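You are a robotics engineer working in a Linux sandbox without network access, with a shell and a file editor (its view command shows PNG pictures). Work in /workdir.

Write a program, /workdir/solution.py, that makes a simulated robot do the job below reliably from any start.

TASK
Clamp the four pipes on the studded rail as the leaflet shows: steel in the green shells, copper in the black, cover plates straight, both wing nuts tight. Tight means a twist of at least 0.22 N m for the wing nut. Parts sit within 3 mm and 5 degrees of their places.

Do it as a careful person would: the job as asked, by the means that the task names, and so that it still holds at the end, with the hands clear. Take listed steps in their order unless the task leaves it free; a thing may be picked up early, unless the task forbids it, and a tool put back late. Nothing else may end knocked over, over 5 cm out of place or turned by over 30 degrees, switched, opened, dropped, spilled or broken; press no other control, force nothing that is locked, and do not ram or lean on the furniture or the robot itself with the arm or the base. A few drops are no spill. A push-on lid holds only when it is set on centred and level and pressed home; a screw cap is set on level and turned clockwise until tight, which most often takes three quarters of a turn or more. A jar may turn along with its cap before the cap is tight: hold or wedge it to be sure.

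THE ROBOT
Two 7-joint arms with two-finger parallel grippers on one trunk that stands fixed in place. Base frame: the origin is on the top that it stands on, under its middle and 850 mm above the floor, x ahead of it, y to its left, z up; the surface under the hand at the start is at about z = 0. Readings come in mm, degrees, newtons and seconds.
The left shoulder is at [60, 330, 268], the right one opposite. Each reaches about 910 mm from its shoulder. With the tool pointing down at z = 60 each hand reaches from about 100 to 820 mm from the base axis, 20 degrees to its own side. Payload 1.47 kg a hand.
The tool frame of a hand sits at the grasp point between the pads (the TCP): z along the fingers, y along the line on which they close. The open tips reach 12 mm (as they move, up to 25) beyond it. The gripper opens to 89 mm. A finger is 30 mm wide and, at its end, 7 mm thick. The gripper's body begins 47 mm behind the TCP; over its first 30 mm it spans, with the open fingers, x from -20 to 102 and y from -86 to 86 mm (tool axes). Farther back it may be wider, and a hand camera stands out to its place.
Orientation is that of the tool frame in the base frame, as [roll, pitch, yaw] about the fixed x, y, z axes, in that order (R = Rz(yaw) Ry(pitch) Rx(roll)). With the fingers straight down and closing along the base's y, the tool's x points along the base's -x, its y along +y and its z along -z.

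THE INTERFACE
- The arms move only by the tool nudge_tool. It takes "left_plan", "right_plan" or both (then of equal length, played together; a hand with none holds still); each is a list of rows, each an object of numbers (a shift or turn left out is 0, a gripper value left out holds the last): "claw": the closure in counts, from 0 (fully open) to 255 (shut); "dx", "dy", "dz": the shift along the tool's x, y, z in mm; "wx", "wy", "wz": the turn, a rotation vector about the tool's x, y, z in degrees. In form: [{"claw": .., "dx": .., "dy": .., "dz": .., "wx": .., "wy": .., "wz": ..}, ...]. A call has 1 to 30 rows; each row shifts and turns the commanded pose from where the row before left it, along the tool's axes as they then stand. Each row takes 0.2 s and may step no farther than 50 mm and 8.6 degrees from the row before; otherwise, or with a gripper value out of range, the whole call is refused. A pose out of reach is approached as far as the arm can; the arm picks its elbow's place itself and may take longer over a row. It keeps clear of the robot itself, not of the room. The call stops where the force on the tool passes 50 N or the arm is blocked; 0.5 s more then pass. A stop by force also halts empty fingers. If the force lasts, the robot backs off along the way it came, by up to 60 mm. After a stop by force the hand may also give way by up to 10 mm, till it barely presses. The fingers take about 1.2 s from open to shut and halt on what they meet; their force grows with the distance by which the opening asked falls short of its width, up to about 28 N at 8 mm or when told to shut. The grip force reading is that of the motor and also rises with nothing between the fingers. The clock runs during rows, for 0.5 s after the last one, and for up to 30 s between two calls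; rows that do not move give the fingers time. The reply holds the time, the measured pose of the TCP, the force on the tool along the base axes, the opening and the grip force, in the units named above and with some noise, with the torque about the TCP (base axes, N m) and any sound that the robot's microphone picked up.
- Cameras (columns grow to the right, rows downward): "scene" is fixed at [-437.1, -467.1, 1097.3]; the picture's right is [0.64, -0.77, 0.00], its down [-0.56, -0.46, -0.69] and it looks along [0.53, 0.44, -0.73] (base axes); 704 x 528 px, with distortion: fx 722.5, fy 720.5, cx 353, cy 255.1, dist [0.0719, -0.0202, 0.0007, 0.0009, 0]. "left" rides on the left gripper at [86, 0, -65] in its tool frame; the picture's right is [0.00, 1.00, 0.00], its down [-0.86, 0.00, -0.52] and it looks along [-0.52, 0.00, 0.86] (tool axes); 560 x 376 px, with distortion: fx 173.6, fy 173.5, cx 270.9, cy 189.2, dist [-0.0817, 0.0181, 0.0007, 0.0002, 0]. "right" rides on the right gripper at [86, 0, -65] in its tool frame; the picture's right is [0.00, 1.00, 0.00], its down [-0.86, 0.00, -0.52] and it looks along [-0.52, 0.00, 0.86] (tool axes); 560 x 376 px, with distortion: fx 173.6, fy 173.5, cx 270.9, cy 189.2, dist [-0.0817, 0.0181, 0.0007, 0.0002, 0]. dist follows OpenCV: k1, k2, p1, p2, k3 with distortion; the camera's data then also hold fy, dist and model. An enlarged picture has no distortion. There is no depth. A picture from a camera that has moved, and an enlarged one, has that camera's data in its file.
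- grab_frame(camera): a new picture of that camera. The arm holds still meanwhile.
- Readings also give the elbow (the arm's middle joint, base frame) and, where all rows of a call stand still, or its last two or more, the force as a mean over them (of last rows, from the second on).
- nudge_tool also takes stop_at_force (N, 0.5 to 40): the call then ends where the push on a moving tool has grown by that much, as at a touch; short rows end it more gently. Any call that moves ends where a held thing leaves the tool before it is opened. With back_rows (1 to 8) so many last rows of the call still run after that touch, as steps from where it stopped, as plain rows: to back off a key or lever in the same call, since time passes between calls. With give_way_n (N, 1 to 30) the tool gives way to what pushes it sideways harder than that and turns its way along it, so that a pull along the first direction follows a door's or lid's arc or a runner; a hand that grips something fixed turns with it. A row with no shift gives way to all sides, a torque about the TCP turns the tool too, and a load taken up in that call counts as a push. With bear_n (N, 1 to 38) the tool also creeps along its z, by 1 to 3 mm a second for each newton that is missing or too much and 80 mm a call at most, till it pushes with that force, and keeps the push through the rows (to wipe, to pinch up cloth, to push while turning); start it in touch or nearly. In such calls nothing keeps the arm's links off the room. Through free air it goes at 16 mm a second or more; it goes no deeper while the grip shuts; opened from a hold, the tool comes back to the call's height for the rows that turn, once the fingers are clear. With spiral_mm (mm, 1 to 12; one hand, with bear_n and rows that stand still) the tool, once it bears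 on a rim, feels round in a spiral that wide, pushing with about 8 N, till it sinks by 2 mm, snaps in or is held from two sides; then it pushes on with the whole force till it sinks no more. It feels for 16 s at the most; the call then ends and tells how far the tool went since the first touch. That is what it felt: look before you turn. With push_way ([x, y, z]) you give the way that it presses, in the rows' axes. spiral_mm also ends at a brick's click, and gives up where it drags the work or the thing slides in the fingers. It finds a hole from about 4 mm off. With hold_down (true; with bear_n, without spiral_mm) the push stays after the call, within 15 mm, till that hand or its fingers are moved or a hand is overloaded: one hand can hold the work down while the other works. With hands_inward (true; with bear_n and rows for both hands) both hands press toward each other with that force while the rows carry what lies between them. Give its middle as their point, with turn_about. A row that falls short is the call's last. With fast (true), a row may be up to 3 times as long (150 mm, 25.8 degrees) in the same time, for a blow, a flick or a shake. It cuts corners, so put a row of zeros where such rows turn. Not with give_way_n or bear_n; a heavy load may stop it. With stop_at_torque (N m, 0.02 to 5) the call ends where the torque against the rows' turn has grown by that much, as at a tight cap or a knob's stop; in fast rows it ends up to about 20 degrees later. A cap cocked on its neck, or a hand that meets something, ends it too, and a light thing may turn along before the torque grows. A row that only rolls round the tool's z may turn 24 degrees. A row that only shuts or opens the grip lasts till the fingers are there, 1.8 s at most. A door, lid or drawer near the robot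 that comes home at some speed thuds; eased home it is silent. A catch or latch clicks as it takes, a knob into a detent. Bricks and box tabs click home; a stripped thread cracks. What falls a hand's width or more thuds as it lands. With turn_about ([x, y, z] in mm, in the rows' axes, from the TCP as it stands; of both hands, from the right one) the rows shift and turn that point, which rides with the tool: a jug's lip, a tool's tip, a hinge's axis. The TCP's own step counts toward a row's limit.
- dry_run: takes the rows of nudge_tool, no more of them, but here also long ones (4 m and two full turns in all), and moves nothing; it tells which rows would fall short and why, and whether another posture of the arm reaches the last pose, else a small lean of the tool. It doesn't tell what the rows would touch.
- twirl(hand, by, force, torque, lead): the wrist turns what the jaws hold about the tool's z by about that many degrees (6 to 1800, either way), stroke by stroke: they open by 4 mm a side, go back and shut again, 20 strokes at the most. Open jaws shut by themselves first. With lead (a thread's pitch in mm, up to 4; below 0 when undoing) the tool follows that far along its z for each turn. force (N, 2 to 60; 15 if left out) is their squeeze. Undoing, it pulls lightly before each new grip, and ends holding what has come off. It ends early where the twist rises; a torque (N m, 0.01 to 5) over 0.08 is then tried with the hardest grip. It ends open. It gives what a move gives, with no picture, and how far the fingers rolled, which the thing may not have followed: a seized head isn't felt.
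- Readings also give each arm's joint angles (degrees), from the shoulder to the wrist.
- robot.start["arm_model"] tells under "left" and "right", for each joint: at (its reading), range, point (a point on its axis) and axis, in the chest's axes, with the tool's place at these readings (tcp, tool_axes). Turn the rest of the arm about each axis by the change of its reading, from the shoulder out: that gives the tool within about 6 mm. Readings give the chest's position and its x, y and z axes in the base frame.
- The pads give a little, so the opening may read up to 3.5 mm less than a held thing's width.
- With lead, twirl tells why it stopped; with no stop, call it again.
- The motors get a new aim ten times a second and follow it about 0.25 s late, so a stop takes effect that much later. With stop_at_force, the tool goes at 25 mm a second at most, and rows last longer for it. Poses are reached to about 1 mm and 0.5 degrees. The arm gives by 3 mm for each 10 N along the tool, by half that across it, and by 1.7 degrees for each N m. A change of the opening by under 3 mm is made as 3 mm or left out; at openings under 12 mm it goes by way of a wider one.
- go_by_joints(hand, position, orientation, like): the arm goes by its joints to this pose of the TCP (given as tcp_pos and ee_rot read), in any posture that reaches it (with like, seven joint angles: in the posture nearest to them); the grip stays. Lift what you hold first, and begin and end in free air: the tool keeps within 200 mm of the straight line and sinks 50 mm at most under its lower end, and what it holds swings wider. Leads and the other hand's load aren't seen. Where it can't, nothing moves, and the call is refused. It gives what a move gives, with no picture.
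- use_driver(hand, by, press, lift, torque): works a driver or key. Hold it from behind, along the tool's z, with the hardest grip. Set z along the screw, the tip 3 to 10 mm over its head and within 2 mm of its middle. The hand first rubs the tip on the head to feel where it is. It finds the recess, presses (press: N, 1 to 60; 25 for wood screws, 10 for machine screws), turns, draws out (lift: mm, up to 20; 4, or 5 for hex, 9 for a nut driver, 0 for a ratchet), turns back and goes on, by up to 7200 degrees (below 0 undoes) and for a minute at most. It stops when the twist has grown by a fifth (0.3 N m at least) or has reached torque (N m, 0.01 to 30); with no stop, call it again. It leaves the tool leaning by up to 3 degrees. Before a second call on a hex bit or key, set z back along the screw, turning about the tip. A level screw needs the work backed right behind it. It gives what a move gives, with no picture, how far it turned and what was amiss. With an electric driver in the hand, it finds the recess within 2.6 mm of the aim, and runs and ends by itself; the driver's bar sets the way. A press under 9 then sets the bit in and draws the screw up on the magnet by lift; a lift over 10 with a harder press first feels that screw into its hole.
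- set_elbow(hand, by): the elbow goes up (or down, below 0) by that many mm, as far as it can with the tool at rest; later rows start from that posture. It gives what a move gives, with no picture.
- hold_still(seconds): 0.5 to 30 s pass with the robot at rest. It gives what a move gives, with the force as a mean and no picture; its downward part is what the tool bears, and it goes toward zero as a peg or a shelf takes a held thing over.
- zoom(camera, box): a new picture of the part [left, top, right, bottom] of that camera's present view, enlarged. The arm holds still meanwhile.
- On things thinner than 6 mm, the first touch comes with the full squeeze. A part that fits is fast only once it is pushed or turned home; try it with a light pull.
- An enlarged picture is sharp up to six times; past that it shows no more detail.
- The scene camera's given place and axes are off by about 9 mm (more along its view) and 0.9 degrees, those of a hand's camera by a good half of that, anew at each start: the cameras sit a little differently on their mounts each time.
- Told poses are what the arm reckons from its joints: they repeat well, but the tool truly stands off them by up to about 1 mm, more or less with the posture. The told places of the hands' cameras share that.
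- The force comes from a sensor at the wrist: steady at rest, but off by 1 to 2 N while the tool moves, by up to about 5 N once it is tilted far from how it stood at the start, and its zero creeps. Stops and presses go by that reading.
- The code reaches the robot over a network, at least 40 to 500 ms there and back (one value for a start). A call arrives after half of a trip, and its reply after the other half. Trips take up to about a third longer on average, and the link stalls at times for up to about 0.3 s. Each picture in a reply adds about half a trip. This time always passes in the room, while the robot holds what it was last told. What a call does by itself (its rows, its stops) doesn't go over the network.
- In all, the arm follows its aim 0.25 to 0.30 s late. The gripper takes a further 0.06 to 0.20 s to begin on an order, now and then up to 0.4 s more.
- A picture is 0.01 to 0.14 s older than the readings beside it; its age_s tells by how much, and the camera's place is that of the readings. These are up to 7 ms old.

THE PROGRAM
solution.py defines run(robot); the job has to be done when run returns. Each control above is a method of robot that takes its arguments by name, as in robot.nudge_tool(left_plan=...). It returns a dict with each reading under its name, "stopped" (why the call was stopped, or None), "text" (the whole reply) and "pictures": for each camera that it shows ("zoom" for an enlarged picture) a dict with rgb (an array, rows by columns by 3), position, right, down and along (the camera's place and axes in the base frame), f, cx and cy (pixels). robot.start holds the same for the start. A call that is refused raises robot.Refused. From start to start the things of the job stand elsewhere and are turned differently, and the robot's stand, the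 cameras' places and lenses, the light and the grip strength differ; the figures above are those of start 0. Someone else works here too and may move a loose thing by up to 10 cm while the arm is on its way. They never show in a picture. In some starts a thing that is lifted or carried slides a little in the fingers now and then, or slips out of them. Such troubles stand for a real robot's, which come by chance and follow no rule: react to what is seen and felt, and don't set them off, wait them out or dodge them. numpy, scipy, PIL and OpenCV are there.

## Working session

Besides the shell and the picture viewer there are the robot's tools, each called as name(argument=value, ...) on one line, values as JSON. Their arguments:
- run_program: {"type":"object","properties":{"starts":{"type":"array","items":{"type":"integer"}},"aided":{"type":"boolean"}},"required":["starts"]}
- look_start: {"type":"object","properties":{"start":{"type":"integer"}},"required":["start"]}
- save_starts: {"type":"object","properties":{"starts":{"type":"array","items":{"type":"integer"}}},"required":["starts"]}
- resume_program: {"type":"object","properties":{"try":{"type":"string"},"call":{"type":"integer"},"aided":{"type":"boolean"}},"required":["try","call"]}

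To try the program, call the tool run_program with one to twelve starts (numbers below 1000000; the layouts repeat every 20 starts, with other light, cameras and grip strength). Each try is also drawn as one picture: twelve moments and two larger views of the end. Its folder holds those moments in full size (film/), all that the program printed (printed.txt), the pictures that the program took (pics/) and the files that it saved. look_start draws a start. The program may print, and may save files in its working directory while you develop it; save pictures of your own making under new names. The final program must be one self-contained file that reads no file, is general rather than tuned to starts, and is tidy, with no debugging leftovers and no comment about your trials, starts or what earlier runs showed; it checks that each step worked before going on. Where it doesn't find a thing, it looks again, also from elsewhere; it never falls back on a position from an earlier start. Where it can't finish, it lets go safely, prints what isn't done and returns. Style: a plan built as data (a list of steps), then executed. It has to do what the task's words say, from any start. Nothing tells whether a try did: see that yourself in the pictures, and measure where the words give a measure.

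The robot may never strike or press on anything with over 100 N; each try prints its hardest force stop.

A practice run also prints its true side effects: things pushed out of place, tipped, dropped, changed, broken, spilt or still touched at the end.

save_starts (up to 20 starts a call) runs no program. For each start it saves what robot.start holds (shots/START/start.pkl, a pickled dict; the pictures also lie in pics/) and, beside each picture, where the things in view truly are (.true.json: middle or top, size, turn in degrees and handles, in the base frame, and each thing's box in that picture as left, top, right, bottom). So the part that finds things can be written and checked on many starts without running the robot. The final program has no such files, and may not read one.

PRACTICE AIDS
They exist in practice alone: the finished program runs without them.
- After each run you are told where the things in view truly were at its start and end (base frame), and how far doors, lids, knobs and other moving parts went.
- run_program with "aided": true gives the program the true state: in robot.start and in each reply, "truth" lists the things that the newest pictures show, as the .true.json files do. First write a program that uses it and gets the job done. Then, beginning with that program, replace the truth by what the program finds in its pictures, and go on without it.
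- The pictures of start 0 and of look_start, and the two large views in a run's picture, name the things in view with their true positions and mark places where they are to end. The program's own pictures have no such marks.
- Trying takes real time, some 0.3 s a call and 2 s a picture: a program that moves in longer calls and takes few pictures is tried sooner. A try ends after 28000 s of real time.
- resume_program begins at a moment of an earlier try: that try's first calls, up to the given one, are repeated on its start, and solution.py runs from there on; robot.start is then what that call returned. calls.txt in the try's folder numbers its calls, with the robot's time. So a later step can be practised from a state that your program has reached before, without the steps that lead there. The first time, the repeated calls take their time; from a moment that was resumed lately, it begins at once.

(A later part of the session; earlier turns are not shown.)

```bash
cd /workdir && cat src/c_shapes.py src/d_hand.py
```

```text
# ---------------------------------------------------------------- shapes

def arc(x, y, radius, first=0, last=360, count=25):
    angles = np.radians(np.linspace(first, last, count))[:count - (last - first == 360)]
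    return list(np.c_[x + radius * np.cos(angles), y + radius * np.sin(angles)])


def rectangle(x0, y0, x1, y1):
    return [(x0, y0), (x1, y0), (x1, y1), (x0, y1)]


class Prism:
    """An outline drawn out along its frame's z, from low to high."""
    CELL = 0.25

    def __init__(self, outline, low, high, frame=np.eye(4)):
        outline = np.array(outline, float)
        if cv2.contourArea(outline.astype(np.float32), True) < 0:
            outline = outline[::-1]
        self.outline, self.low, self.high, self.frame = outline, low, high, frame
        self.rings = [apply(frame, np.c_[outline, np.full(len(outline), z)]) for z in (low, high)]
        self.origin = outline.min(0) - 1
        self.mask = np.zeros(((np.ptp(outline, axis=0) + 2) / self.CELL).astype(int)[::-1], np.uint8)
        cv2.fillPoly(self.mask, [np.round((outline - self.origin) / self.CELL).astype(np.int32)], 1)

    def holds(self, points):
        local = apply(inverse(self.frame), points.reshape(-1, 3))
        cell = np.clip((local[:, :2] - self.origin) / self.CELL + 0.5, 0, np.array(self.mask.shape[::-1]) - 1).astype(int)
        within = (self.mask[cell[:, 1], cell[:, 0]] > 0) & (local[:, 2] > self.low) & (local[:, 2] < self.high)
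        return within.reshape(points.shape[:-1])

    def edges(self):
        """Each edge as its ends, the normals of the two faces that meet there, and whether it is sharp."""
        (lower, upper), axis = self.rings, self.frame[:3, 2]
        sides = unit(np.cross(np.roll(lower, -1, 0) - lower, axis))
        for i, side in enumerate(sides):
            following = (i + 1) % len(sides)
            yield lower[i], lower[following], side, -axis, True
            yield upper[i], upper[following], side, axis, True
            yield lower[i], upper[i], side, sides[i - 1], angle(side, sides[i - 1]) > 50


class Shape:
    """Prisms put together, and further edges on them."""

    def __init__(self, prisms, edges=(), spacing=1.5):
        self.prisms, self.spacing = prisms, spacing
        samples = []
        for a, b, first, second, sharp in [edge for prism in prisms for edge in prism.edges()] + list(edges):
            count = max(1, round(np.linalg.norm(b - a) / spacing))
            samples += [np.r_[a + (b - a) * (i + 0.5) / count, unit(b - a), first, second, sharp] for i in range(count)]
        samples = np.array(samples, float)
        samples = samples[~self.holds(samples[:, :3] + 0.5 * unit(samples[:, 6:9] + samples[:, 9:12]))]
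        self.points, self.ways, self.first, self.second = np.split(samples[:, :12], 4, 1)
        self.sharp = samples[:, 12] > 0
        self.corners = np.vstack([ring for prism in prisms for ring in prism.rings] or [self.points])
        self.half = np.abs(self.corners).max(0)
        scatter = np.random.default_rng(0).uniform(-self.half, self.half, (300, 3))
        self.filling = scatter[self.holds(scatter)]

    def holds(self, points):
        return np.any([np.zeros(points.shape[:-1], bool)] + [prism.holds(points) for prism in self.prisms], 0)


def mark(outline, z, facing, closed=True):
    """The edges of an outline on a level face that looks up (1) or down (-1)."""
    line = np.array([(x, y, z) for x, y in outline + outline[:closed]], float)
    return [(a, b, facing * UP, facing * UP, True) for a, b in zip(line, line[1:])]


def bore(radius, half_depth, middle=0.0):
    """The two mouths of a hole along z."""
    return [edge for side in (1, -1) for edge in mark(arc(0, 0, radius, count=17), middle + side * half_depth, side)]


UPRIGHT = turn(x=90)    # the frame of an outline in x and z


def shell_shape(length, height, groove_x, groove_radius):
    top = height / 2
    rim = np.degrees(np.arcsin(0.5 / groove_radius))
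    grooves = [p for x in (groove_x, -groove_x) for p in arc(x, top + 0.5, groove_radius, -rim, rim - 180, 13)]
    outline = [(-length / 2, top), (-length / 2, -top), (length / 2, -top), (length / 2, top)] + grooves
    return Shape([Prism(outline, -15, 15, UPRIGHT)], bore(5.2, top))


def nut_shape():
    wing = np.array([(7.3, 1.3), (12, 2.6), (19.5, 10.3), (20.4, 12.8), (19.8, 17.5), (18.5, 20), (16, 20.9),
                     (12.2, 20), (11, 18.8), (7.3, 10.5)]) - (0, 10.45)
    return Shape([Prism(arc(0, 0, 8), -10.45, 0.05)] + [Prism(wing * (side, 1), -1.9, 1.9, UPRIGHT) for side in (1, -1)],
                 bore(4.1, 5.25, -5.2), spacing=1.0)


# ---------------------------------------------------------------- parts and the ways to hold them

@dataclass(eq=False)
class Grip:
    pose: np.ndarray        # the tool in the part's frame
    width: float
    cost: float
    final: bool             # whether the part may be mounted in this grip
    up: np.ndarray = None   # for a grip that suits only one way of lying, the part's upward direction then


def list_grips(shape, axis, width, headings, offsets, depths, final=True, middle=0.0, risk=0.0):
    """The grips that close along one of the shape's axes, without meeting anything wider."""
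    closing = np.eye(3)[axis]
    others = np.delete(np.arange(3), axis)
    grid = middle * closing[None]
    for other in others:
        steps = np.arange(-shape.half[other] + 0.25, shape.half[other], 0.5 if shape.half[other] < 25 else 1.0)
        grid = (grid[:, None] + np.outer(steps, np.eye(3)[other])).reshape(-1, 3)
    faces = [grid[shape.holds(grid + side * closing * (width / 2 - 0.3))] for side in (1, -1)]
    wider = grid[shape.holds(grid + closing * (width / 2 + 1)) | shape.holds(grid - closing * (width / 2 + 1))]
    for heading, offset, depth in itertools.product(headings, offsets, depths):
        along = twist([0, 0, 0, *closing * heading])[:3, :3] @ -np.eye(3)[others[1]]
        across = np.cross(closing, along)
        under = [face[np.abs(face @ across - offset) < 15] for face in faces]
        if min(map(len, under)) == 0:
            continue
        tip = max((face @ along).min() for face in under) + depth
        held = min((face[face @ along < tip] for face in under), key=len)
        if ((np.abs(wider @ across - offset) < 17) & (wider @ along < tip + 1)).any() or tip - (grid @ along).min() > 55:
            continue
        bite = np.minimum(tip - held @ along, 16 - np.abs(held @ across - offset))
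        cost = 8 / min(bite.max(), 7.5) + 4 / (np.ptp(held @ across) + 4) + np.linalg.norm(held.mean(0)) / 20 + abs(offset) / 20
        for side in (1, -1):
            pose = shift(*middle * closing + offset * across + (tip - finger_reach(width)) * along)
            pose[:3, :3] = np.transpose([side * across, side * closing, along])
            yield Grip(pose, width, cost + risk + 0.4 * (width > 50) + (width > 75), final)


@dataclass(eq=False)
class Kind:
    name: str
    colour: str
    shape: Shape
    grips: list
    rests: list             # the turns in which it can lie
    twins: list             # the turns that leave it as it was
    count: int = 2
    homes: tuple = ()       # where the board has places for it
    cap_tint: tuple = ()    # for a pipe, the weights of red, green and blue that bring out its caps
    solids: list = None
    grain: float = 2.0      # the mesh of the coarse search
    trials: int = 5         # how many of its best matches are fitted closely
    least: float = 0.3      # the least quality of a true fit

    def __post_init__(self):
        half = self.shape.half
        self.yaw_step = 180 / np.ceil(0.9 * half[0] / self.grain)
        self.solids = self.solids or [box(-half, half)]
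        radius = max(half.min(), 6.0)
        spans = np.maximum(half - radius, 0)
        places = [np.linspace(-span, span, int(np.ceil(1.5 * span / radius)) + 1) for span in spans]
        self.balls = np.array([(*centre, radius * 1.2) for centre in itertools.product(*places)])


ALL_ROUND, HALF_TURN = range(0, 360, 15), [np.eye(4), turn(z=180)]


def shell_kind(colour, *sizes):
    shape = shell_shape(*sizes)
    grips = [grip for axis in range(3) for grip in list_grips(
        shape, axis, 2 * shape.half[axis], ALL_ROUND, (0, 10, -10, 22, -22), (5.2, 6.6, 9, 12, 17))]
    return Kind(colour + ' shell', colour, shape, grips, [np.eye(4), turn(x=180), turn(x=90), turn(y=90)], HALF_TURN, 4)


def shows_cap(grip):
    """Whether the camera sees a pipe's near end before the fingers go in."""
    eye = grip.pose @ shift(z=-HOVER) @ CAMERA
    return angle(eye[:3, 2], (110 * np.sign(grip.pose[0, 0]), 0, 0) - eye[:3, 3]) < 43


def pipe_kind(metal, diameter, slots, cap_tint):
    radius = diameter / 2
    shape = Shape([Prism(arc(0, 0, radius), -110, 110, turn(y=90))], spacing=2.5)
    grips = list(filter(shows_cap, list_grips(shape, 1, diameter, (0, 15, -15, 30, -30), (0, 15, -15, 30, -30), (8, 10))))
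    half = np.array([110, radius * 0.95, radius * 0.35])
    return Kind(metal + ' pipe', metal, shape, grips, [np.eye(4)], HALF_TURN, homes=[(55, y, 20 + radius) for y in slots],
                cap_tint=cap_tint, solids=[box(-half, half, turn(x=roll)) for roll in range(0, 180, 45)], least=0.25)


def plate_kind():
    shape = Shape([Prism(rectangle(-33, -15, 33, 15), -2.5, 2.5)], bore(4.5, 2.5))
    headings = [face + lean for face in (0, 180) for lean in (0, 10, -10, 20, -20)]
    grips = [grip for axis in (0, 1) for grip in list_grips(shape, axis, 2 * shape.half[axis], headings, (0, 10, -10), (3.7, 4.6))]
    return Kind('cover plate', 'steel', shape, grips, [np.eye(4)], HALF_TURN + [turn(x=180), turn(y=180)],
                homes=[(155, -265, 23), (155, -330, 23)], least=0.4)


def wing_end_grips(shape):
    """Grips on the ends of a lying nut's wings, so deep that they also catch a wing that has sunk to the ground."""
    leans = (0, 23, 0.0), (0, 15, 0.2), (0, 7, 0.4), (15, 6, 1.0), (30, 2, 1.0), (45, 0, 1.0), (60, -2, 1.3)
    for tilt, twin, side, camera, (lean, beyond, cost) in itertools.product((90, 120), HALF_TURN, (0, 180), (90, -90), leans):
        nut = turn(x=tilt) @ twin
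        ground = shift(0, apply(nut, (0, 0, 4))[1], apply(nut, shape.corners)[:, 2].min() + 0.7)
        corner = turn(z=side) @ shift(y=beyond) @ turn(x=-lean) @ shift(0, -15.5, finger_reach(40.8))
        yield Grip(inverse(nut) @ ground @ corner @ turn(z=camera) @ DOWN, 40.8, cost, False, nut[2, :3])


def nut_kind():
    shape = nut_shape()
    grips = [*list_grips(shape, 1, 3.8, (0,), (0,), (9,)), *wing_end_grips(shape),
             *list_grips(shape, 1, 3.8, range(-60, 61, 15), (0, 10, -10), (6, 9), final=False),
             *list_grips(shape, 0, 40.8, ALL_ROUND, (0, 7, -7, 10, -10, 13, -13), (4.5, 6, 7.5), final=False, risk=3),
             *list_grips(shape, 2, 10.5, ALL_ROUND, (0, 8, -8, 12, -12), (3, 4.6), final=False, middle=-5.2),
             *list_grips(shape, 2, 20.9, ALL_ROUND, (0, 6, -6), (6, 8, 12), final=False, risk=4)]
    rests = [np.eye(4), turn(x=120)] + [turn(y=roll) @ turn(x=90) for roll in (0, 17, -17)]
    return Kind('wing nut', 'brass', shape, grips, rests, HALF_TURN, grain=1.2, trials=8,
                solids=[box((-8, -8, -10.5), (8, 8, 0)), box((-20.4, -2, -7), (20.4, 2, 10.5))])


GREEN, BLACK = shell_kind('green', 82, 18, 24, 12.7), shell_kind('black', 68, 14.5, 20, 9.2)
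STEEL, COPPER = pipe_kind('steel', 25, (245, 301), (1.5, 0.5, -2)), pipe_kind('copper', 18, (354, 404), (2, -4, 2))
PLATE, NUT = plate_kind(), nut_kind()


@dataclass(eq=False)
class Part:
    kind: Kind
    pose: np.ndarray
    placed: bool = False
    shunned: list = field(default_factory=list)     # the grips that have failed on it

    def solids(self):
        return moved(self.pose, self.kind.solids)


# ---------------------------------------------------------------- the fixture, seen from the middle of the rail's foot

STUD_Y, STUD_TIP, BOARD_TOP, SEAT = 62.5, 196.0, 12.0, 116.0
TABLE = box((-1000, -2000, -100), (2000, 2000, 0))
BOARD = box((-105, -425, 0), (285, 417, BOARD_TOP))
BOARD_SHAPE = Shape([Prism(rectangle(-105, -425, 285, 417), 0, BOARD_TOP)], spacing=6)
BLOCKS = [box((130, y - 12, 0), (180, y + 12, 21)) for y in (-265, -330)]
SUPPORTS = [BOARD, *BLOCKS, box((-27, 232, 0), (137, 414, 20))]
SPOTS = [(x, y, BOARD_TOP) for x, y in ((190, -340), (-20, -330), (-30, -150), (-110, 20), (72, 0), (55, 325), (-130, 200), (70, -500))]


def rail_shape():
    """The rail's top, with its middle at the height of the seats."""
    studs = [Prism(arc(0, y, 4), 0, STUD_TIP - SEAT) for y in (-STUD_Y, STUD_Y)]
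    plates = [Prism(rectangle(-42, y - 20, 42, y + 20), -3, 0) for y in (-STUD_Y, STUD_Y)]
    marks = mark(arc(0, 0, 9.5), -3, 1)
    for side in (1, -1):
        marks += mark([(-7, 40 * side), (-7, 27 * side), (7, 27 * side), (7, 40 * side)], -3, 1, closed=False)
        marks += mark([(-40, 100 * side), (40, 100 * side)], -3, 1, closed=False)
    return Shape(studs + plates, marks)


def finger_shape(gap):
    """The outer edges of the fingers' ends as the hand's camera sees them, in the tool's frame."""
    x, y, z = np.eye(3)
    edges = [((16, 6.63, -5), (16, 6.63, -28), x, y), ((16, 2.5, -3.35), (16, 6, -3.35), x, z),
             ((10, 0.4, -1.15), (-10, 0.4, -1.15), -y, z), ((-16.15, 0.4, -5), (-16.15, 0.4, -23), -y, -x),
             ((5.1, 13.5, -11), (5.1, 13.5, -28), x, y), ((5.1, 9.5, -9.5), (5.1, 12.5, -9.5), x, z)]
    tip = np.array([0.75, gap / 2, finger_reach(gap)])
    return Shape([], [((tip + a) * side, (tip + b) * side, first * side, second * side, False)
                      for a, b, first, second in edges for side in ((1, 1, 1), (1, -1, 1))], spacing=0.6)


RAIL = rail_shape()
RAIL_SOLIDS = [box((-50, -100, 0), (50, 100, SEAT)), *[box((-4, y - 4, SEAT), (4, y + 4, STUD_TIP)) for y in (-STUD_Y, STUD_Y)],
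               *[box((-30, y - 20, SEAT), (30, y + 20, 121)) for y in (-STUD_Y, STUD_Y)]]
FLAT_FIXTURE = [BOARD, *BLOCKS, *[box((x - 12, 222, 0), (x + 12, 424, 40)) for x in (-15, 125)]]
TALL_FIXTURE = [
    *[box((95, y - 7, 0), (285, y + 7, 66)) for y in (-196, 196)], box((95, -210, 62), (285, 210, 74)),
    box((0, -212, -14), (302, 212, 1), shift(96, 0, 73) @ turn(y=-60)), box((170, -140, 62), (275, 140, 280)),
    box((314, -900, 0), (450, 900, 101)), box((-150, -900, 0), (450, -525, 70)), box((-150, -900, 0), (450, -640, 260)),
    box((-150, 490, 0), (450, 900, 80)), box((50, 540, 0), (450, 900, 260)), box((450, -1500, 0), (600, 1500, 1500))]
UNSEEN = [box((150, -900, 0), (900, 900, 210)), box((440, -900, 0), (900, 900, 335))]      # kept clear of until the board is found

# ---------------------------------------------------------------- arms

GAPS, CLAWS = [0, 4, 7.9, 18.8, 30, 37, 54.1, 71.9, 88.8], [255, 245, 230, 200, 170, 150, 100, 50, 0]
WIDE_OPEN = GAPS[-1]
JOINT_WEIGHTS = np.array([1.0, 1.0, 0.8, 0.8, 0.6, 0.6, 0.35])
USUAL_POSTURE = np.array([0.0, -20.0, 0.0, 120.0, 0.0, 80.0, 0.0])
SCATTER = np.random.default_rng(0).normal(0, 1, (32, 7))
PARKED = np.array([56.0, -36.0, -50.0, 98.0, -27.0, 105.0, 0.0])
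SELF_MARGIN = 26.0      # nearer to itself than this, the robot swerves or stalls
FIXED_BY_HABIT = np.array([0.2, 0.4, 0.4, 0.2, 0.5, 0.3, 0.0])


def between(a, b, count):
    """Poses on the straight way from a to b, without a itself."""
    six = untwist(inverse(a) @ b)
    return [a @ twist(six * (i + 1) / count) for i in range(count)]


def row(way=(0, 0, 0), spin=(0, 0, 0)):
    return dict(zip(('dx', 'dy', 'dz', 'wx', 'wy', 'wz'), map(float, (*way, *spin))))


class Cell:
    """The robot and what it knows of the bench."""

    def __init__(self, robot):
        self.robot, self.reading = robot, robot.start
        self.random = np.random.default_rng(0)
        self.board, self.rail, self.parts = None, None, []
        self.last_seen = {}     # for a kind, where one of its parts went missing
        self.eyes = {}          # for a spot on the bench, from where it was last looked at
        self.hands = [Hand(self, side) for side in ('right', 'left')]

    def call(self, control, **arguments):
        try:
            reply = getattr(self.robot, control)(**arguments)
        except self.robot.Refused as refusal:
            raise Refusal(f'{control} was refused: {refusal}') from refusal
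        if 'left_tcp_pos' in reply:
            self.reading = reply
        return reply

    def count(self, kind):
        return sum(part.kind is kind for part in self.parts)

    def lose(self, part):
        self.parts.remove(part)
        self.last_seen[part.kind] = np.r_[part.pose[:2, 3], BOARD_TOP]

    def screens(self, without=None):
        """What may hide a part: the tall things on the bench, and the parts that are not carried."""
        if self.board is None:
            return ROBOT_FEET + UNSEEN
        absent = [without] + [hand.load for hand in self.hands]
        return (ROBOT_FEET + moved(self.board, TALL_FIXTURE) + moved(self.rail, RAIL_SOLIDS)
                + [solid for part in self.parts if part not in absent for solid in part.solids()])

    def solids(self, without=None):
        """All that stands on the bench."""
        return [TABLE] + ([] if self.board is None else moved(self.board, FLAT_FIXTURE)) + self.screens(without)

    def robot_solids(self):
        """The mast and the arms up to their wrists, roughly."""
        balls = [np.c_[hand.chain.balls(hand.joints[None])[0][0], hand.chain.ball_radius][:-5] for hand in self.hands]
        return [(shift(*ball[:3]), np.full(3, 0.85 * ball[3])) for ball in np.vstack([*balls, MAST_BALLS])]

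    def ground(self, points):
        """The height of what lies under each point."""
        local = apply(inverse(self.board), points)[..., :2]
        return np.max([(pose[2, 3] + half[2]) * (np.abs(local - pose[:2, 3]) < half[:2] - 2).all(-1) for pose, half in SUPPORTS], 0)


class Hand:
    """An arm with its gripper."""

    def __init__(self, cell, side):
        self.cell, self.side = cell, side
        start = cell.robot.start
        self.chain = Chain(start['arm_model'][side], shift(*start['chest position']), side == 'left')
        self.aim, self.camera = self.pose, CAMERA
        self.bias = np.eye(4)       # how this arm finds the rail, compared with the right one
        self.load, self.load_pose = None, None      # the part in the fingers, and its pose in the tool's frame
        self.load_origin, self.load_seen = None, None       # where it was taken, and how the camera last showed it held

    def read(self, name):
        return np.array(self.cell.reading[f'{self.side}_{name}'], float)

    @property
    def pose(self):
        pose = shift(*self.read('tcp_pos'))
        pose[:3, :3] = Rotation.from_euler('xyz', self.read('ee_rot'), degrees=True).as_matrix()
        return pose

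    @property
    def joints(self):
        return self.read('joint angles')

    @property
    def gap(self):
        return float(self.read('finger_gap'))

    @property
    def other(self):
        return next(hand for hand in self.cell.hands if hand is not self)

    def body(self):
        """The gripper and its load as balls in the tool's frame."""
        balls = gripper_balls(self.gap)
        if self.load:
            carried = self.load.kind.balls
            balls = np.vstack([balls, np.c_[apply(self.load_pose, carried[:, :3]), carried[:, 3]]])
        return balls

    def balls(self, joints, body):
        """The arm and a body on its tool, for each posture, as centres and radii."""
        arm, tools = self.chain.balls(joints)
        return np.concatenate([arm, apply(tools, body[:, :3])], 1), np.r_[self.chain.ball_radius, body[:, 3]]

    def room(self, joints, body, other_joints=PARKED, without=None):
        """For each posture, how much room the arm has from the bench, and from the mast, the other arm and itself."""
        centres, radii = self.balls(joints, body)
        its_centres, its_radii = self.other.balls(other_joints[None], self.other.body())
        link = np.r_[self.chain.ball_link, np.full(len(body), 7)]
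        moving, far, near = link > 1, link > 4, link < 3
        robot = np.min([distance_between_balls(centres, radii, its_centres[0], its_radii),
                        distance_between_balls(centres[:, moving], radii[moving], MAST_BALLS[:, :3], MAST_BALLS[:, 3]),
                        distance_between_balls(centres[:, far], radii[far], centres[:, near], radii[near])], 0)
        bench = (distance_to_boxes(centres[:, moving], self.cell.solids(without)) - radii[moving]).min(1)
        return bench, robot - SELF_MARGIN

    def postures(self, poses, body, margin=0.0, like=PARKED, without=None):
        """Costs and postures at the first pose from which the tool can go on through the others, best first."""
        seeds = np.vstack([like, self.joints, self.joints + 30 * SCATTER[:10], USUAL_POSTURE + 45 * SCATTER])
        first, able = self.chain.solve(poses[0], seeds)
        first = joints = first[able & (self.chain.slack(first) > 8)]
        worst = np.full(len(first), 50.0)
        for pose in poses:
            if not len(first):
                return []
            following, able = self.chain.solve(pose, joints)
            bench, robot = self.room(following, body, without=without)
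            ease = np.minimum(robot - margin / 2, 2 * self.chain.slack(following) - 16)
            able &= (np.abs(following - joints).max(1) < 60) & (ease > 0) & (bench > margin)
            first, joints, worst = first[able], following[able], np.minimum(worst, ease)[able]
        cost = (np.linalg.norm((first - self.joints) * JOINT_WEIGHTS, axis=1) / 2 + 3000 / (worst + 8)
                + np.linalg.norm((first - USUAL_POSTURE) * FIXED_BY_HABIT, axis=1))
        found = []
        for i in np.argsort(cost):
            if all(np.abs(first[i] - joints).max() > 12 for _, joints in found):
                found.append((cost[i], first[i]))
        return found

    def route(self, goal, margin):
        """Postures that lead to the goal along free, straight ways in the joints; None if none is found."""
        body, nodes, known = self.body(), [self.joints, goal], {}
        ends = np.minimum(np.min(self.room(np.array(nodes), body, self.other.joints), 0) - 1, margin)
        end_points = self.chain.balls(np.array(nodes))[1][:, :3, 3]

        def free(joints):
            away = np.linalg.norm(self.chain.balls(joints)[1][:, None, :3, 3] - end_points, axis=2)
            return np.min(self.room(joints, body, self.other.joints), 0) > np.minimum((ends + 0.15 * away).min(1), margin)

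        def way_is_free(i, j):
            if (i, j) not in known:
                count = int(np.abs((nodes[i] - nodes[j]) * JOINT_WEIGHTS).max() / 1.5) + 3
                known[i, j] = known[j, i] = free(np.linspace(nodes[i], nodes[j], count)).all()
            return known[i, j]

        for spread in (None, 0, 50, 80, 120, 200):
            if spread is not None:
                extra = self.way_points(nodes[0], goal, spread)
                nodes += list(extra[free(extra)]) if len(extra) else []
            lengths = np.linalg.norm((np.array(nodes)[:, None] - np.array(nodes)) * JOINT_WEIGHTS, axis=2) + 15
            queue, reached = [(0.0, 0.0, [0])], set()
            while queue:
                _, length, path = heapq.heappop(queue)
                if path[-1] in reached or (len(path) > 1 and not way_is_free(*path[-2:])):
                    continue
                if path[-1] == 1:
                    return [nodes[i] for i in path]
                reached.add(path[-1])
                for i in set(range(len(nodes))) - reached:
                    total = length + lengths[path[-1], i]
                    heapq.heappush(queue, (total + lengths[i, 1] * (i != 1), total, path + [i]))
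        return None

    def way_points(self, start, goal, spread):
        """Postures between two others, with the tool raised, and scattered by so many mm."""
        found, random = [], self.cell.random
        for share, rise in itertools.product((0, 0, 0.33, 0.67, 1, 1), (20, 70, 160, 280)):
            seed = start + share * (goal - start) + random.normal(0, spread / 8, 7)
            joints, able = self.chain.solve(shift(*random.normal(0, spread, 2), rise) @ self.chain.tool(seed), [seed], 10)
            found += list(joints[able & (self.chain.slack(joints) > 8)])
        return np.unique(found, axis=0)

    def travel(self, poses, like=PARKED):
        """Goes through free air to the first pose, in a posture that suits the others too."""
        self.other.park()
        self.go_to([joints for _, joints in self.postures(poses, gripper_balls(self.gap), like=like)[:4]])

    def park(self):
        if np.abs(self.joints - PARKED).max() > 10:
            self.go_to([PARKED])

    def go_to(self, postures):
        """Takes up the first of these postures to which there is a free way."""
        for margin, joints in itertools.product((18.0, 6.0), postures):
            if way := self.route(joints, margin):
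                for start, end in zip(way, way[1:]):
                    self.swing(start, end)
                return
        raise Trouble(f'the {self.side} arm finds no free way')

    def swing(self, start, end):
        """Goes straight in the joints, in stages that keep the tool near its own straight line and that the robot accepts."""
        points, goal = self.chain.balls(np.linspace(start, end, 9))[1][:, :3, 3], self.chain.tool(end)
        bulge = np.linalg.norm(points - np.linspace(points[0], points[-1], 9), axis=1).max()
        if bulge < 120 and points[:, 2].min() > points[[0, -1], 2].min() - 30:
            with contextlib.suppress(Refusal):
                angles = Rotation.from_matrix(goal[:3, :3]).as_euler('xyz', degrees=True)
                return self.arrive(self.move('go_by_joints', hand=self.side, position=goal[:3, 3].tolist(),
                                             orientation=angles.tolist(), like=end.tolist()), goal)
        if np.abs(end - start).max() < 20:
            return self.glide(goal)
        self.swing(start, (start + end) / 2)
        self.swing((start + end) / 2, end)

    def move(self, control, **arguments):
        """Makes a move, tells why it stopped, if it did, and minds that the load is still held."""
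        gap = self.gap
        stopped = self.cell.call(control, **arguments)['stopped']
        self.aim = self.pose
        if part := self.load:
            part.pose = self.pose @ self.load_pose
            if 'left the tool' in str(stopped) or self.gap < max(gap - 6, gap / 2):
                self.load = None
                self.cell.lose(part)
                raise Trouble(f'the {part.kind.name} slipped out of the fingers')
        return stopped

    def arrive(self, stopped, goal):
        distance, degrees = apart(goal, self.pose)
        if stopped or distance > 4 or degrees > 3:
            raise Trouble(f'the {self.side} arm did not get there: {stopped or "it fell short"}')
        self.aim = goal

    def nudge(self, rows, **options):
        return self.move('nudge_tool', **{f'{self.side}_plan': rows}, **options)

    def rows(self, goal, step):
        distance, degrees = apart(self.aim, goal)
        poses = [self.aim] + between(self.aim, goal, int(np.clip(max(distance / step, degrees / 7), 0, 29)) + 1)
        return [row(*np.split(untwist(inverse(a) @ b), 2)) for a, b in zip(poses, poses[1:])]

    def glide(self, goal, step=25.0):
        """Goes straight to a pose."""
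        self.arrive(self.nudge(self.rows(goal, step)), goal)

    def approach(self, goal):
        """Goes straight to a pose that is near to things, ready to stop at a touch."""
        self.arrive(self.nudge(self.rows(goal, 5), stop_at_force=7), goal)

    def retreat(self, goal):
        """Goes straight toward a pose in free air, as far as the arm can."""
        self.nudge(self.rows(goal, 20))

    def feel(self, goal, force=4.0, step=4.0):
        """Goes slowly toward a pose, and tells whether a touch ended the way."""
        touched = bool(self.nudge(self.rows(goal, step), stop_at_force=force))
        if not touched:
            self.aim = goal
        return touched

    def press(self, force, rows, way=-UP, **options):
        """Bears down, or another way, through these rows."""
        return self.nudge(rows, bear_n=force, push_way=(way @ self.aim[:3, :3]).tolist(), **options)

    def claw(self, closure):
        aim = self.aim
        if not self.nudge([{'claw': closure}]):
            self.aim = aim

    def open(self, gap):
        self.load = None
        if abs(gap - self.gap) > 2:
            self.claw(round(float(np.interp(gap, GAPS, CLAWS))))

    def shut(self):
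        self.claw(255)
```

```bash
cd /workdir && cat src/e1_view.py src/e2_fit.py
```

```text
# ---------------------------------------------------------------- pictures

BINS = 8                # the directions into which edges are sorted


def blur(image, sigma):
    return cv2.GaussianBlur(image, (0, 0), sigma)


def sample(image, pixels):
    flat = pixels.reshape(1, -1, 2) if pixels.ndim == 2 else pixels
    values = cv2.remap(image, flat.astype(np.float32), None, cv2.INTER_LINEAR, borderMode=cv2.BORDER_REPLICATE)
    return values[0] if pixels.ndim == 2 else values


class View:
    """An enlarged picture from a hand's camera."""

    def __init__(self, picture, hand):
        self.hand, self.tool, self.gap = hand, hand.pose, hand.gap
        self.rgb, self.focal, self.centre = picture['rgb'], picture['f'], np.array([picture['cx'], picture['cy']])
        self.size = np.array(self.rgb.shape[1::-1])
        self.smooth = blur(self.rgb.astype(np.float32), 1.0)
        self.tone = np.log(self.smooth + 30)
        self.cache = {}
        self.robot = self.fingers() + hand.cell.robot_solids()

    @property
    def camera(self):
        return self.tool @ self.hand.camera

    def pixels(self, points):
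        """Where points of the camera's frame show."""
        return points[..., :2] / np.maximum(points[..., 2:], 1.0) * self.focal + self.centre

    def where(self, points):
        """Where points of the base frame show."""
        return self.pixels(apply(inverse(self.camera), points))

    def shows(self, pixels, border=2):
        return ((pixels > border) & (pixels < self.size - 1 - border)).all(-1)

    def point(self, pixel, height):
        """The point at this height that shows at a pixel."""
        ray = self.camera[:3, :3] @ np.r_[(pixel - self.centre) / self.focal, 1]
        return self.camera[:3, 3] + ray * (height - self.camera[2, 3]) / ray[2]

    def scale(self, point):
        """Pixels for each mm at a point of the base frame."""
        return self.focal / max(apply(inverse(self.camera), point)[2], 1.0)

    def likeness(self, colour):
        """How much each pixel looks like a colour, from 0 to 1."""
        if colour not in self.cache:
            self.cache[colour] = colour_likeness(self.smooth, colour)
        return self.cache[colour]

    def edges(self):
        """For each direction, how clearly a sharp edge runs across it at each pixel, from 0 to 1."""
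        if 'edges' not in self.cache:
            across, down = (cv2.Sobel(self.tone, cv2.CV_32F, *order) / 8 for order in ((1, 0), (0, 1)))
            xx, xy, yy = (blur((a * b).sum(2), 0.7) for a, b in ((across, across), (across, down), (down, down)))
            grain = np.sqrt(np.percentile(xx + yy, 30))
            maps = []
            for heading in np.arange(BINS) * np.pi / BINS:
                c, s = np.cos(heading), np.sin(heading)
                power = np.maximum(xx * c * c + 2 * xy * c * s + yy * s * s, 0).astype(np.float32)
                ridge = np.maximum(np.sqrt(power) - 0.8 * blur(np.sqrt(power), 3.5) - grain, 0)
                maps.append(np.minimum(ridge / 0.025, 1) * (power / (xx + yy + 1e-9)) ** 2)
            self.cache['edges'] = np.array(maps, np.float32)
        return self.cache['edges']

    def fingers(self):
        """The fingers as solids."""
        y, z = self.gap / 2, finger_reach(self.gap)
        pieces = [((-16.5, y, -40), (16.5, y + 7, z)), ((-7, y, -40), (7, y + 14, z - 8)), ((-20, y - 2, -60), (22, y + 30, z - 36))]
        return [box(np.multiply(low, (1, side, 1)), np.multiply(high, (1, side, 1)), self.tool) for low, high in pieces for side in (1, -1)]


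def colour_likeness(rgb, colour):
    red, green, blue = np.moveaxis(rgb, -1, 0) + 8
    light = rgb.mean(-1) + 8
    warmth = (red - blue) / (red + blue)
    if colour == 'green':
        likeness = ((green - np.maximum(red, blue)) / green - 0.06) / 0.12
    elif colour == 'black':
        likeness = np.minimum((0.75 - light / np.percentile(light, 70)) / 0.2, (0.24 - np.abs(warmth)) / 0.08)
        likeness = np.minimum(likeness, 1 - colour_likeness(rgb, 'green'))
    elif colour == 'brass':
        likeness = np.minimum((warmth - 0.1) / 0.1, (green / red - 0.6) / 0.1)
    elif colour == 'copper':
        likeness = np.minimum((warmth - 0.1) / 0.1, (0.75 - green / red) / 0.1)
    elif colour == 'wood':
        likeness = (warmth - 0.15) / 0.15
    else:
        likeness = np.minimum((0.22 - np.abs(warmth)) / 0.1, 1 - colour_likeness(rgb, 'green'))
    return np.clip(likeness, 0, 1).astype(np.float32)


def hidden_by(solids, eye, points):
    """Which points one of the solids hides from the eye."""
    hidden = np.zeros(len(points), bool)
    for pose, half in solids:
        back = inverse(pose)
        start = apply(back, eye)
        ways = apply(back, points) - start + 1e-9
        first, second = (-half - start) / ways, (half - start) / ways
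        enter, leave = np.minimum(first, second).max(1), np.maximum(first, second).min(1)
        hidden |= (enter < leave) & (leave > 0) & (enter < 1 - 1.5 / np.linalg.norm(ways, axis=1))
    return hidden


def in_the_way(views, solids, point, radius):
    """The solids that may hide something within a radius of a point."""
    return [(pose, half) for pose, half in solids
            if any(hidden_by([(pose, half + radius)], view.camera[:3, 3], point[None])[0] for view in views)]


def snap(hand, points, margin):
    """A view that holds these points of the base frame, with a margin round them."""
    lens = hand.cell.robot.start['pictures'][hand.side]
    size = np.array(lens['rgb'].shape[1::-1], float)
    local = apply(inverse(hand.pose @ hand.camera), np.reshape(points, (-1, 3)))
    local = (local[:, None] + margin * np.array([(1, 0, 0), (-1, 0, 0), (0, 1, 0), (0, -1, 0)])).reshape(-1, 3)
    local[:, :2] = np.clip(local[:, :2] / np.maximum(local[:, 2:], 1), -1.7, 1.7)
    local[:, 2] = 1
    matrix = np.array([[lens['f'], 0, lens['cx']], [0, lens['fy'], lens['cy']], [0, 0, 1]])
    raw = cv2.projectPoints(local, np.zeros(3), np.zeros(3), matrix, np.array(lens['dist'], float))[0][:, 0]
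    half = size / 2 * np.clip((np.ptp(raw, axis=0) / size).max(), 1 / 6, 0.9)
    middle = np.clip((raw.min(0) + raw.max(0)) / 2, half, size - half)
    frame = np.round(np.r_[middle - half, middle + half]).astype(int).tolist()
    return View(hand.cell.call('zoom', camera=hand.side, box=frame)['pictures']['zoom'], hand)


def sight_poses(hand, point, distance, slants, unlike, solids):
    """Tool poses from which the camera sees a point freely, with their costs, the nearest first."""
    options = []
    for yaw, bearing, slant in itertools.product(range(0, 360, 30), (0, 45, -45, 90, -90), slants):
        way = apply(turn(z=yaw + bearing) @ turn(y=-slant), UP)
        tool = turn(z=yaw) @ DOWN
        tool[:3, 3] = point + distance * way - apply(tool, hand.camera[:3, 3])
        if unlike is None or angle(way, unlike - point) > 28:
            options.append((sum(apart(hand.pose, tool)) + 3 * (slant - slants[0]) ** 2 / 10 + abs(bearing), tool, way))
    costs, tools, ways = map(np.array, zip(*options))
    reaches = np.arange(45, distance, 15.0)
    hidden = np.maximum(30 * (1 - reaches / distance) - distance_to_boxes(point + reaches[:, None] * ways[:, None], solids), 0).max(1)
    costs += 30 * hidden
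    free = finger_room(solids, tools, [hand.gap]) > 25
    return [(costs[i], tools[i]) for i in np.argsort(costs) if free[i]]


def go_to_see(cell, point, distance, slants, unlike=None, without=None):
    """Takes a camera to a clear sight of a point, from another side than `unlike`; returns its hand, or None."""
    for hand in cell.hands[::-1] if point[1] > 300 else cell.hands:
        for _, tool in sight_poses(hand, point, distance, slants, unlike, cell.solids(without))[:25]:
            if postures := hand.postures([tool], hand.body(), margin=24):
                with contextlib.suppress(Trouble):
                    hand.travel([tool], postures[0][1])
                    return hand
    return None

# ---------------------------------------------------------------- fitting shapes to pictures

class Outline:
    """The edges of a shape that show in a view, when it has a pose (local) in the camera's frame."""

    def __init__(self, view, shape, local, solids=(), every=1):
        rays = unit(inverse(local)[:3, 3] - shape.points)
        first, second = (rays * shape.first).sum(1), (rays * shape.second).sum(1)
        chosen = np.flatnonzero((first * second < 0) | (shape.sharp & (first > 0) & (second > 0)))[::every]
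        points, rays, ways = shape.points[chosen], rays[chosen], shape.ways[chosen]
        bulge, outward = unit(shape.first[chosen] + shape.second[chosen]), np.cross(ways, rays)
        weights = np.linalg.norm(outward, axis=1) * shape.spacing * every
        outward = unit(outward) * np.where((outward * bulge).sum(1) < 0, -1, 1)[:, None]
        march = rays[:, None] * np.geomspace(0.7, 2 * shape.half.max(), 14)[:, None]
        rim = (first * second < 0)[chosen] & ~shape.holds((points + 0.8 * outward)[:, None] - march).any(1)
        seen = apply(local, points)
        pixels = view.pixels(seen)
        along, out = (view.pixels(apply(local, points + 0.2 * way)) - pixels for way in (ways, outward))
        normals = unit(along[:, ::-1] * (1, -1))
        normals *= np.where((normals * out).sum(1) < 0, -1, 1)[:, None]
        keep = ~shape.holds((points + 0.5 * bulge)[:, None] + march).any(1)
        self.length = weights[keep].sum()
        if solids:
            keep &= view.shows(pixels) & ~hidden_by(solids, view.camera[:3, 3], apply(view.camera, seen))
        self.view, self.points, self.pixels, self.normals = view, points[keep], pixels[keep], normals[keep]
        self.rim, self.weights, self.scales = rim[keep], weights[keep], view.focal / np.maximum(seen[keep, 2], 1)
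        self.bins = np.round(np.arctan2(*self.normals.T[::-1]) * BINS / np.pi).astype(int) % BINS

    def contrast(self, colour, pixels, steps):
        """The likeness to a colour a step inside and a step outside the edge."""
        likeness = self.view.likeness(colour)
        return sample(likeness, pixels - steps), sample(likeness, pixels + steps)

    def matches(self, colour, reach):
        """For each point, the pixel within reach that is likeliest its edge, and how much that counts."""
        span = np.maximum(reach * self.scales, 2.0)
        steps = span[:, None] * np.linspace(-1, 1, int(np.clip(4 * span.max(), 9, 61)) | 1)
        line = self.pixels[:, None] + steps[..., None] * self.normals[:, None]
        across, along = self.normals[:, None], self.normals[:, None, ::-1] * (1, -1)
        slope = sum(sample(self.view.tone, line + 0.7 * across + k * along) - sample(self.view.tone, line - 0.7 * across + k * along)
                    for k in (-1.5, 0, 1.5))
        strength = np.linalg.norm(slope, axis=2) / 4.2
        merit = np.sqrt(np.minimum(strength, 0.15)) * np.exp(-0.7 * (steps / span[:, None]) ** 2)
        if colour:
            inner, outer = self.contrast(colour, line, across * np.maximum(0.8 * self.scales, 2)[:, None, None])
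            merit *= np.where(self.rim[:, None], 0.4 + 0.3 * inner + np.maximum(inner - outer, 0), 1)
        peaks = (strength[:, 1:-1] > strength[:, :-2]) & (strength[:, 1:-1] >= strength[:, 2:])
        rows, best = np.arange(len(steps)), np.argmax(merit[:, 1:-1] * peaks, 1) + 1
        before, peak, after = (strength[rows, best + k] for k in (-1, 0, 1))
        fine = np.clip(0.5 * (before - after) / np.minimum(before - 2 * peak + after, -1e-9), -0.5, 0.5)
        offsets = steps[rows, best] + fine * (steps[:, 1] - steps[:, 0])
        weights = self.weights * peaks.any(1) * np.clip((peak - 0.008) / 0.04, 0, 1)
        return self.pixels + offsets[:, None] * self.normals, weights

    def evidence(self, colour):
        """How many mm of edge speak for the shape being there, less those that speak against it."""
        if not len(self.points):
            return 0.0
        steps = np.maximum(0.6 * self.scales, 1.0)[:, None, None] * np.linspace(-1, 1, 5)[:, None]
        line = np.clip(np.round(self.pixels[:, None] + steps * self.normals[:, None]), 0, self.view.size - 1).astype(int)
        merit = self.view.edges()[self.bins[:, None], line[..., 1], line[..., 0]].max(1) - 0.35
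        if colour:
            inner, outer = self.contrast(colour, self.pixels, self.normals * np.maximum(1.2 * self.scales, 2)[:, None])
            merit += self.rim * (inner - 0.4 * outer - 0.6)
        return float(merit @ self.weights)


def adjust(sights, spread, reaches):
    """The parameters with which the shapes fit their views best.

    A sight is (view, shape, colour, solids, place); place turns the parameters into the shape's
    pose in the camera's frame. The spread tells how far from zero each parameter is likely to be.
    """
    spread = np.array(spread, float)
    values = np.zeros(len(spread))
    for reach in reaches:
        slopes, misfits, weights = [], [], []
        for view, shape, colour, solids, place in sights:
            outline = Outline(view, shape, place(values), solids, every=1 + (reach > 2))
            if not len(outline.points):
                continue
            targets, weight = outline.matches(colour, reach)
            trials = np.array([place(values + step) for step in np.vstack([0 * values, 0.01 * np.diag(spread)])])
            across = ((view.pixels(apply(trials, outline.points)) - targets) * outline.normals).sum(2) / outline.scales
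            slopes.append((across[1:] - across[0]).T / 0.01)
            misfits.append(across[0])
            weights.append(weight)
        if not slopes:
            break
        slopes, misfits, weights = np.vstack(slopes), np.concatenate(misfits), np.concatenate(weights)
        step, tolerance = np.zeros(len(spread)), max(reach / 3.5, 0.25)
        for _ in range(6):
            trust = weights / (1 + ((misfits + slopes @ step) / tolerance) ** 2) / tolerance ** 2 / 10
            step = -np.linalg.solve((slopes.T * trust) @ slopes + np.eye(len(spread)), (slopes.T * trust) @ misfits + values / spread)
        values = values + step * spread
    return values


def nudged(pose, six, axes=np.eye(4)):
    """A pose shifted along, and turned about its own middle round, the given axes."""
    frame = axes.copy()
    frame[:3, 3] = pose[:3, 3]
    return frame @ twist(six) @ inverse(frame) @ pose


def refine(views, shape, colour, pose, spread, reaches, solids=(), axes=np.eye(4)):
    """The pose near the given one that fits the views best."""
    sights = [(view, shape, colour, [*solids, *view.fingers()], lambda six, back=inverse(view.camera): back @ nudged(pose, six, axes))
              for view in views]
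    return nudged(pose, adjust(sights, spread, reaches), axes)


def judge(views, shape, colour, pose, solids=()):
    """The evidence for a pose, for each mm of edge that ought to show, and in all."""
    outlines = [Outline(view, shape, inverse(view.camera) @ pose, [*solids, *view.fingers()]) for view in views]
    evidence = sum(outline.evidence(colour) for outline in outlines)
    return evidence / (sum(max(outline.weights.sum(), 0.5 * outline.length) for outline in outlines) + 1), evidence


class Scanner:
    """A coarse map of a view, for sliding outlines over it."""

    def __init__(self, view, colour, scale, cell):
        self.view, self.shrink, self.cell = view, min(1.0, 1 / (scale * cell)), max(cell, 1 / scale)
        wide = np.ones((int(1.2 * cell * scale) * 2 + 1,) * 2, np.uint8)
        maps = [blur(cv2.dilate(edges, wide), 0.7 * cell * scale) - 0.4 for edges in view.edges()]
        maps += [view.likeness(colour) - 0.7, 0.1 - 0.4 * view.likeness(colour)] if colour else [0 * maps[0]] * 2
        self.maps = np.array([cv2.resize(layer, None, fx=self.shrink, fy=self.shrink, interpolation=cv2.INTER_AREA) for layer in maps])
        self.windows = {}

    def slide(self, outline, radius):
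        """The best merit of an outline within a radius (mm) of where it is, and the shift in pixels that has it."""
        reach = int(radius / self.cell) + 1
        if reach not in self.windows:
            padded = np.pad(self.maps, [(0, 0)] + [(2 * reach + 1,) * 2] * 2, constant_values=-0.03)
            self.windows[reach] = np.lib.stride_tricks.sliding_window_view(padded, (2 * reach + 1,) * 2, (1, 2))
        windows, rim = self.windows[reach], outline.rim
        steps = outline.normals[rim] * 1.8 * self.cell * outline.scales[rim, None]
        pixels = np.vstack([outline.pixels, outline.pixels[rim] - steps, outline.pixels[rim] + steps])
        layers = np.r_[outline.bins, np.repeat([BINS, BINS + 1], rim.sum())]
        weights = np.r_[outline.weights, outline.weights[rim], outline.weights[rim]].astype(np.float32)
        cells = np.clip(np.round((pixels + 0.5) * self.shrink - 0.5).astype(int) + reach + 1, 0, np.array(windows.shape[2:0:-1]) - 1)
        merits = np.tensordot(weights, windows[layers, cells[:, 1], cells[:, 0]], 1)
        row, column = np.unravel_index(np.argmax(merits), merits.shape)
        return float(merits[row, column]), np.array([column - reach, row - reach]) / self.shrink

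    def place(self, shape, pose, radius, every=3):
        """The best merit of a shape when it is slid level from a pose, and the pose that has it."""
        view = self.view
        merit, pixels = self.slide(Outline(view, shape, inverse(view.camera) @ pose, every=every), radius)
        return merit, shift(*view.point(view.where(pose[:3, 3]) + pixels, pose[2, 3]) - pose[:3, 3]) @ pose
```

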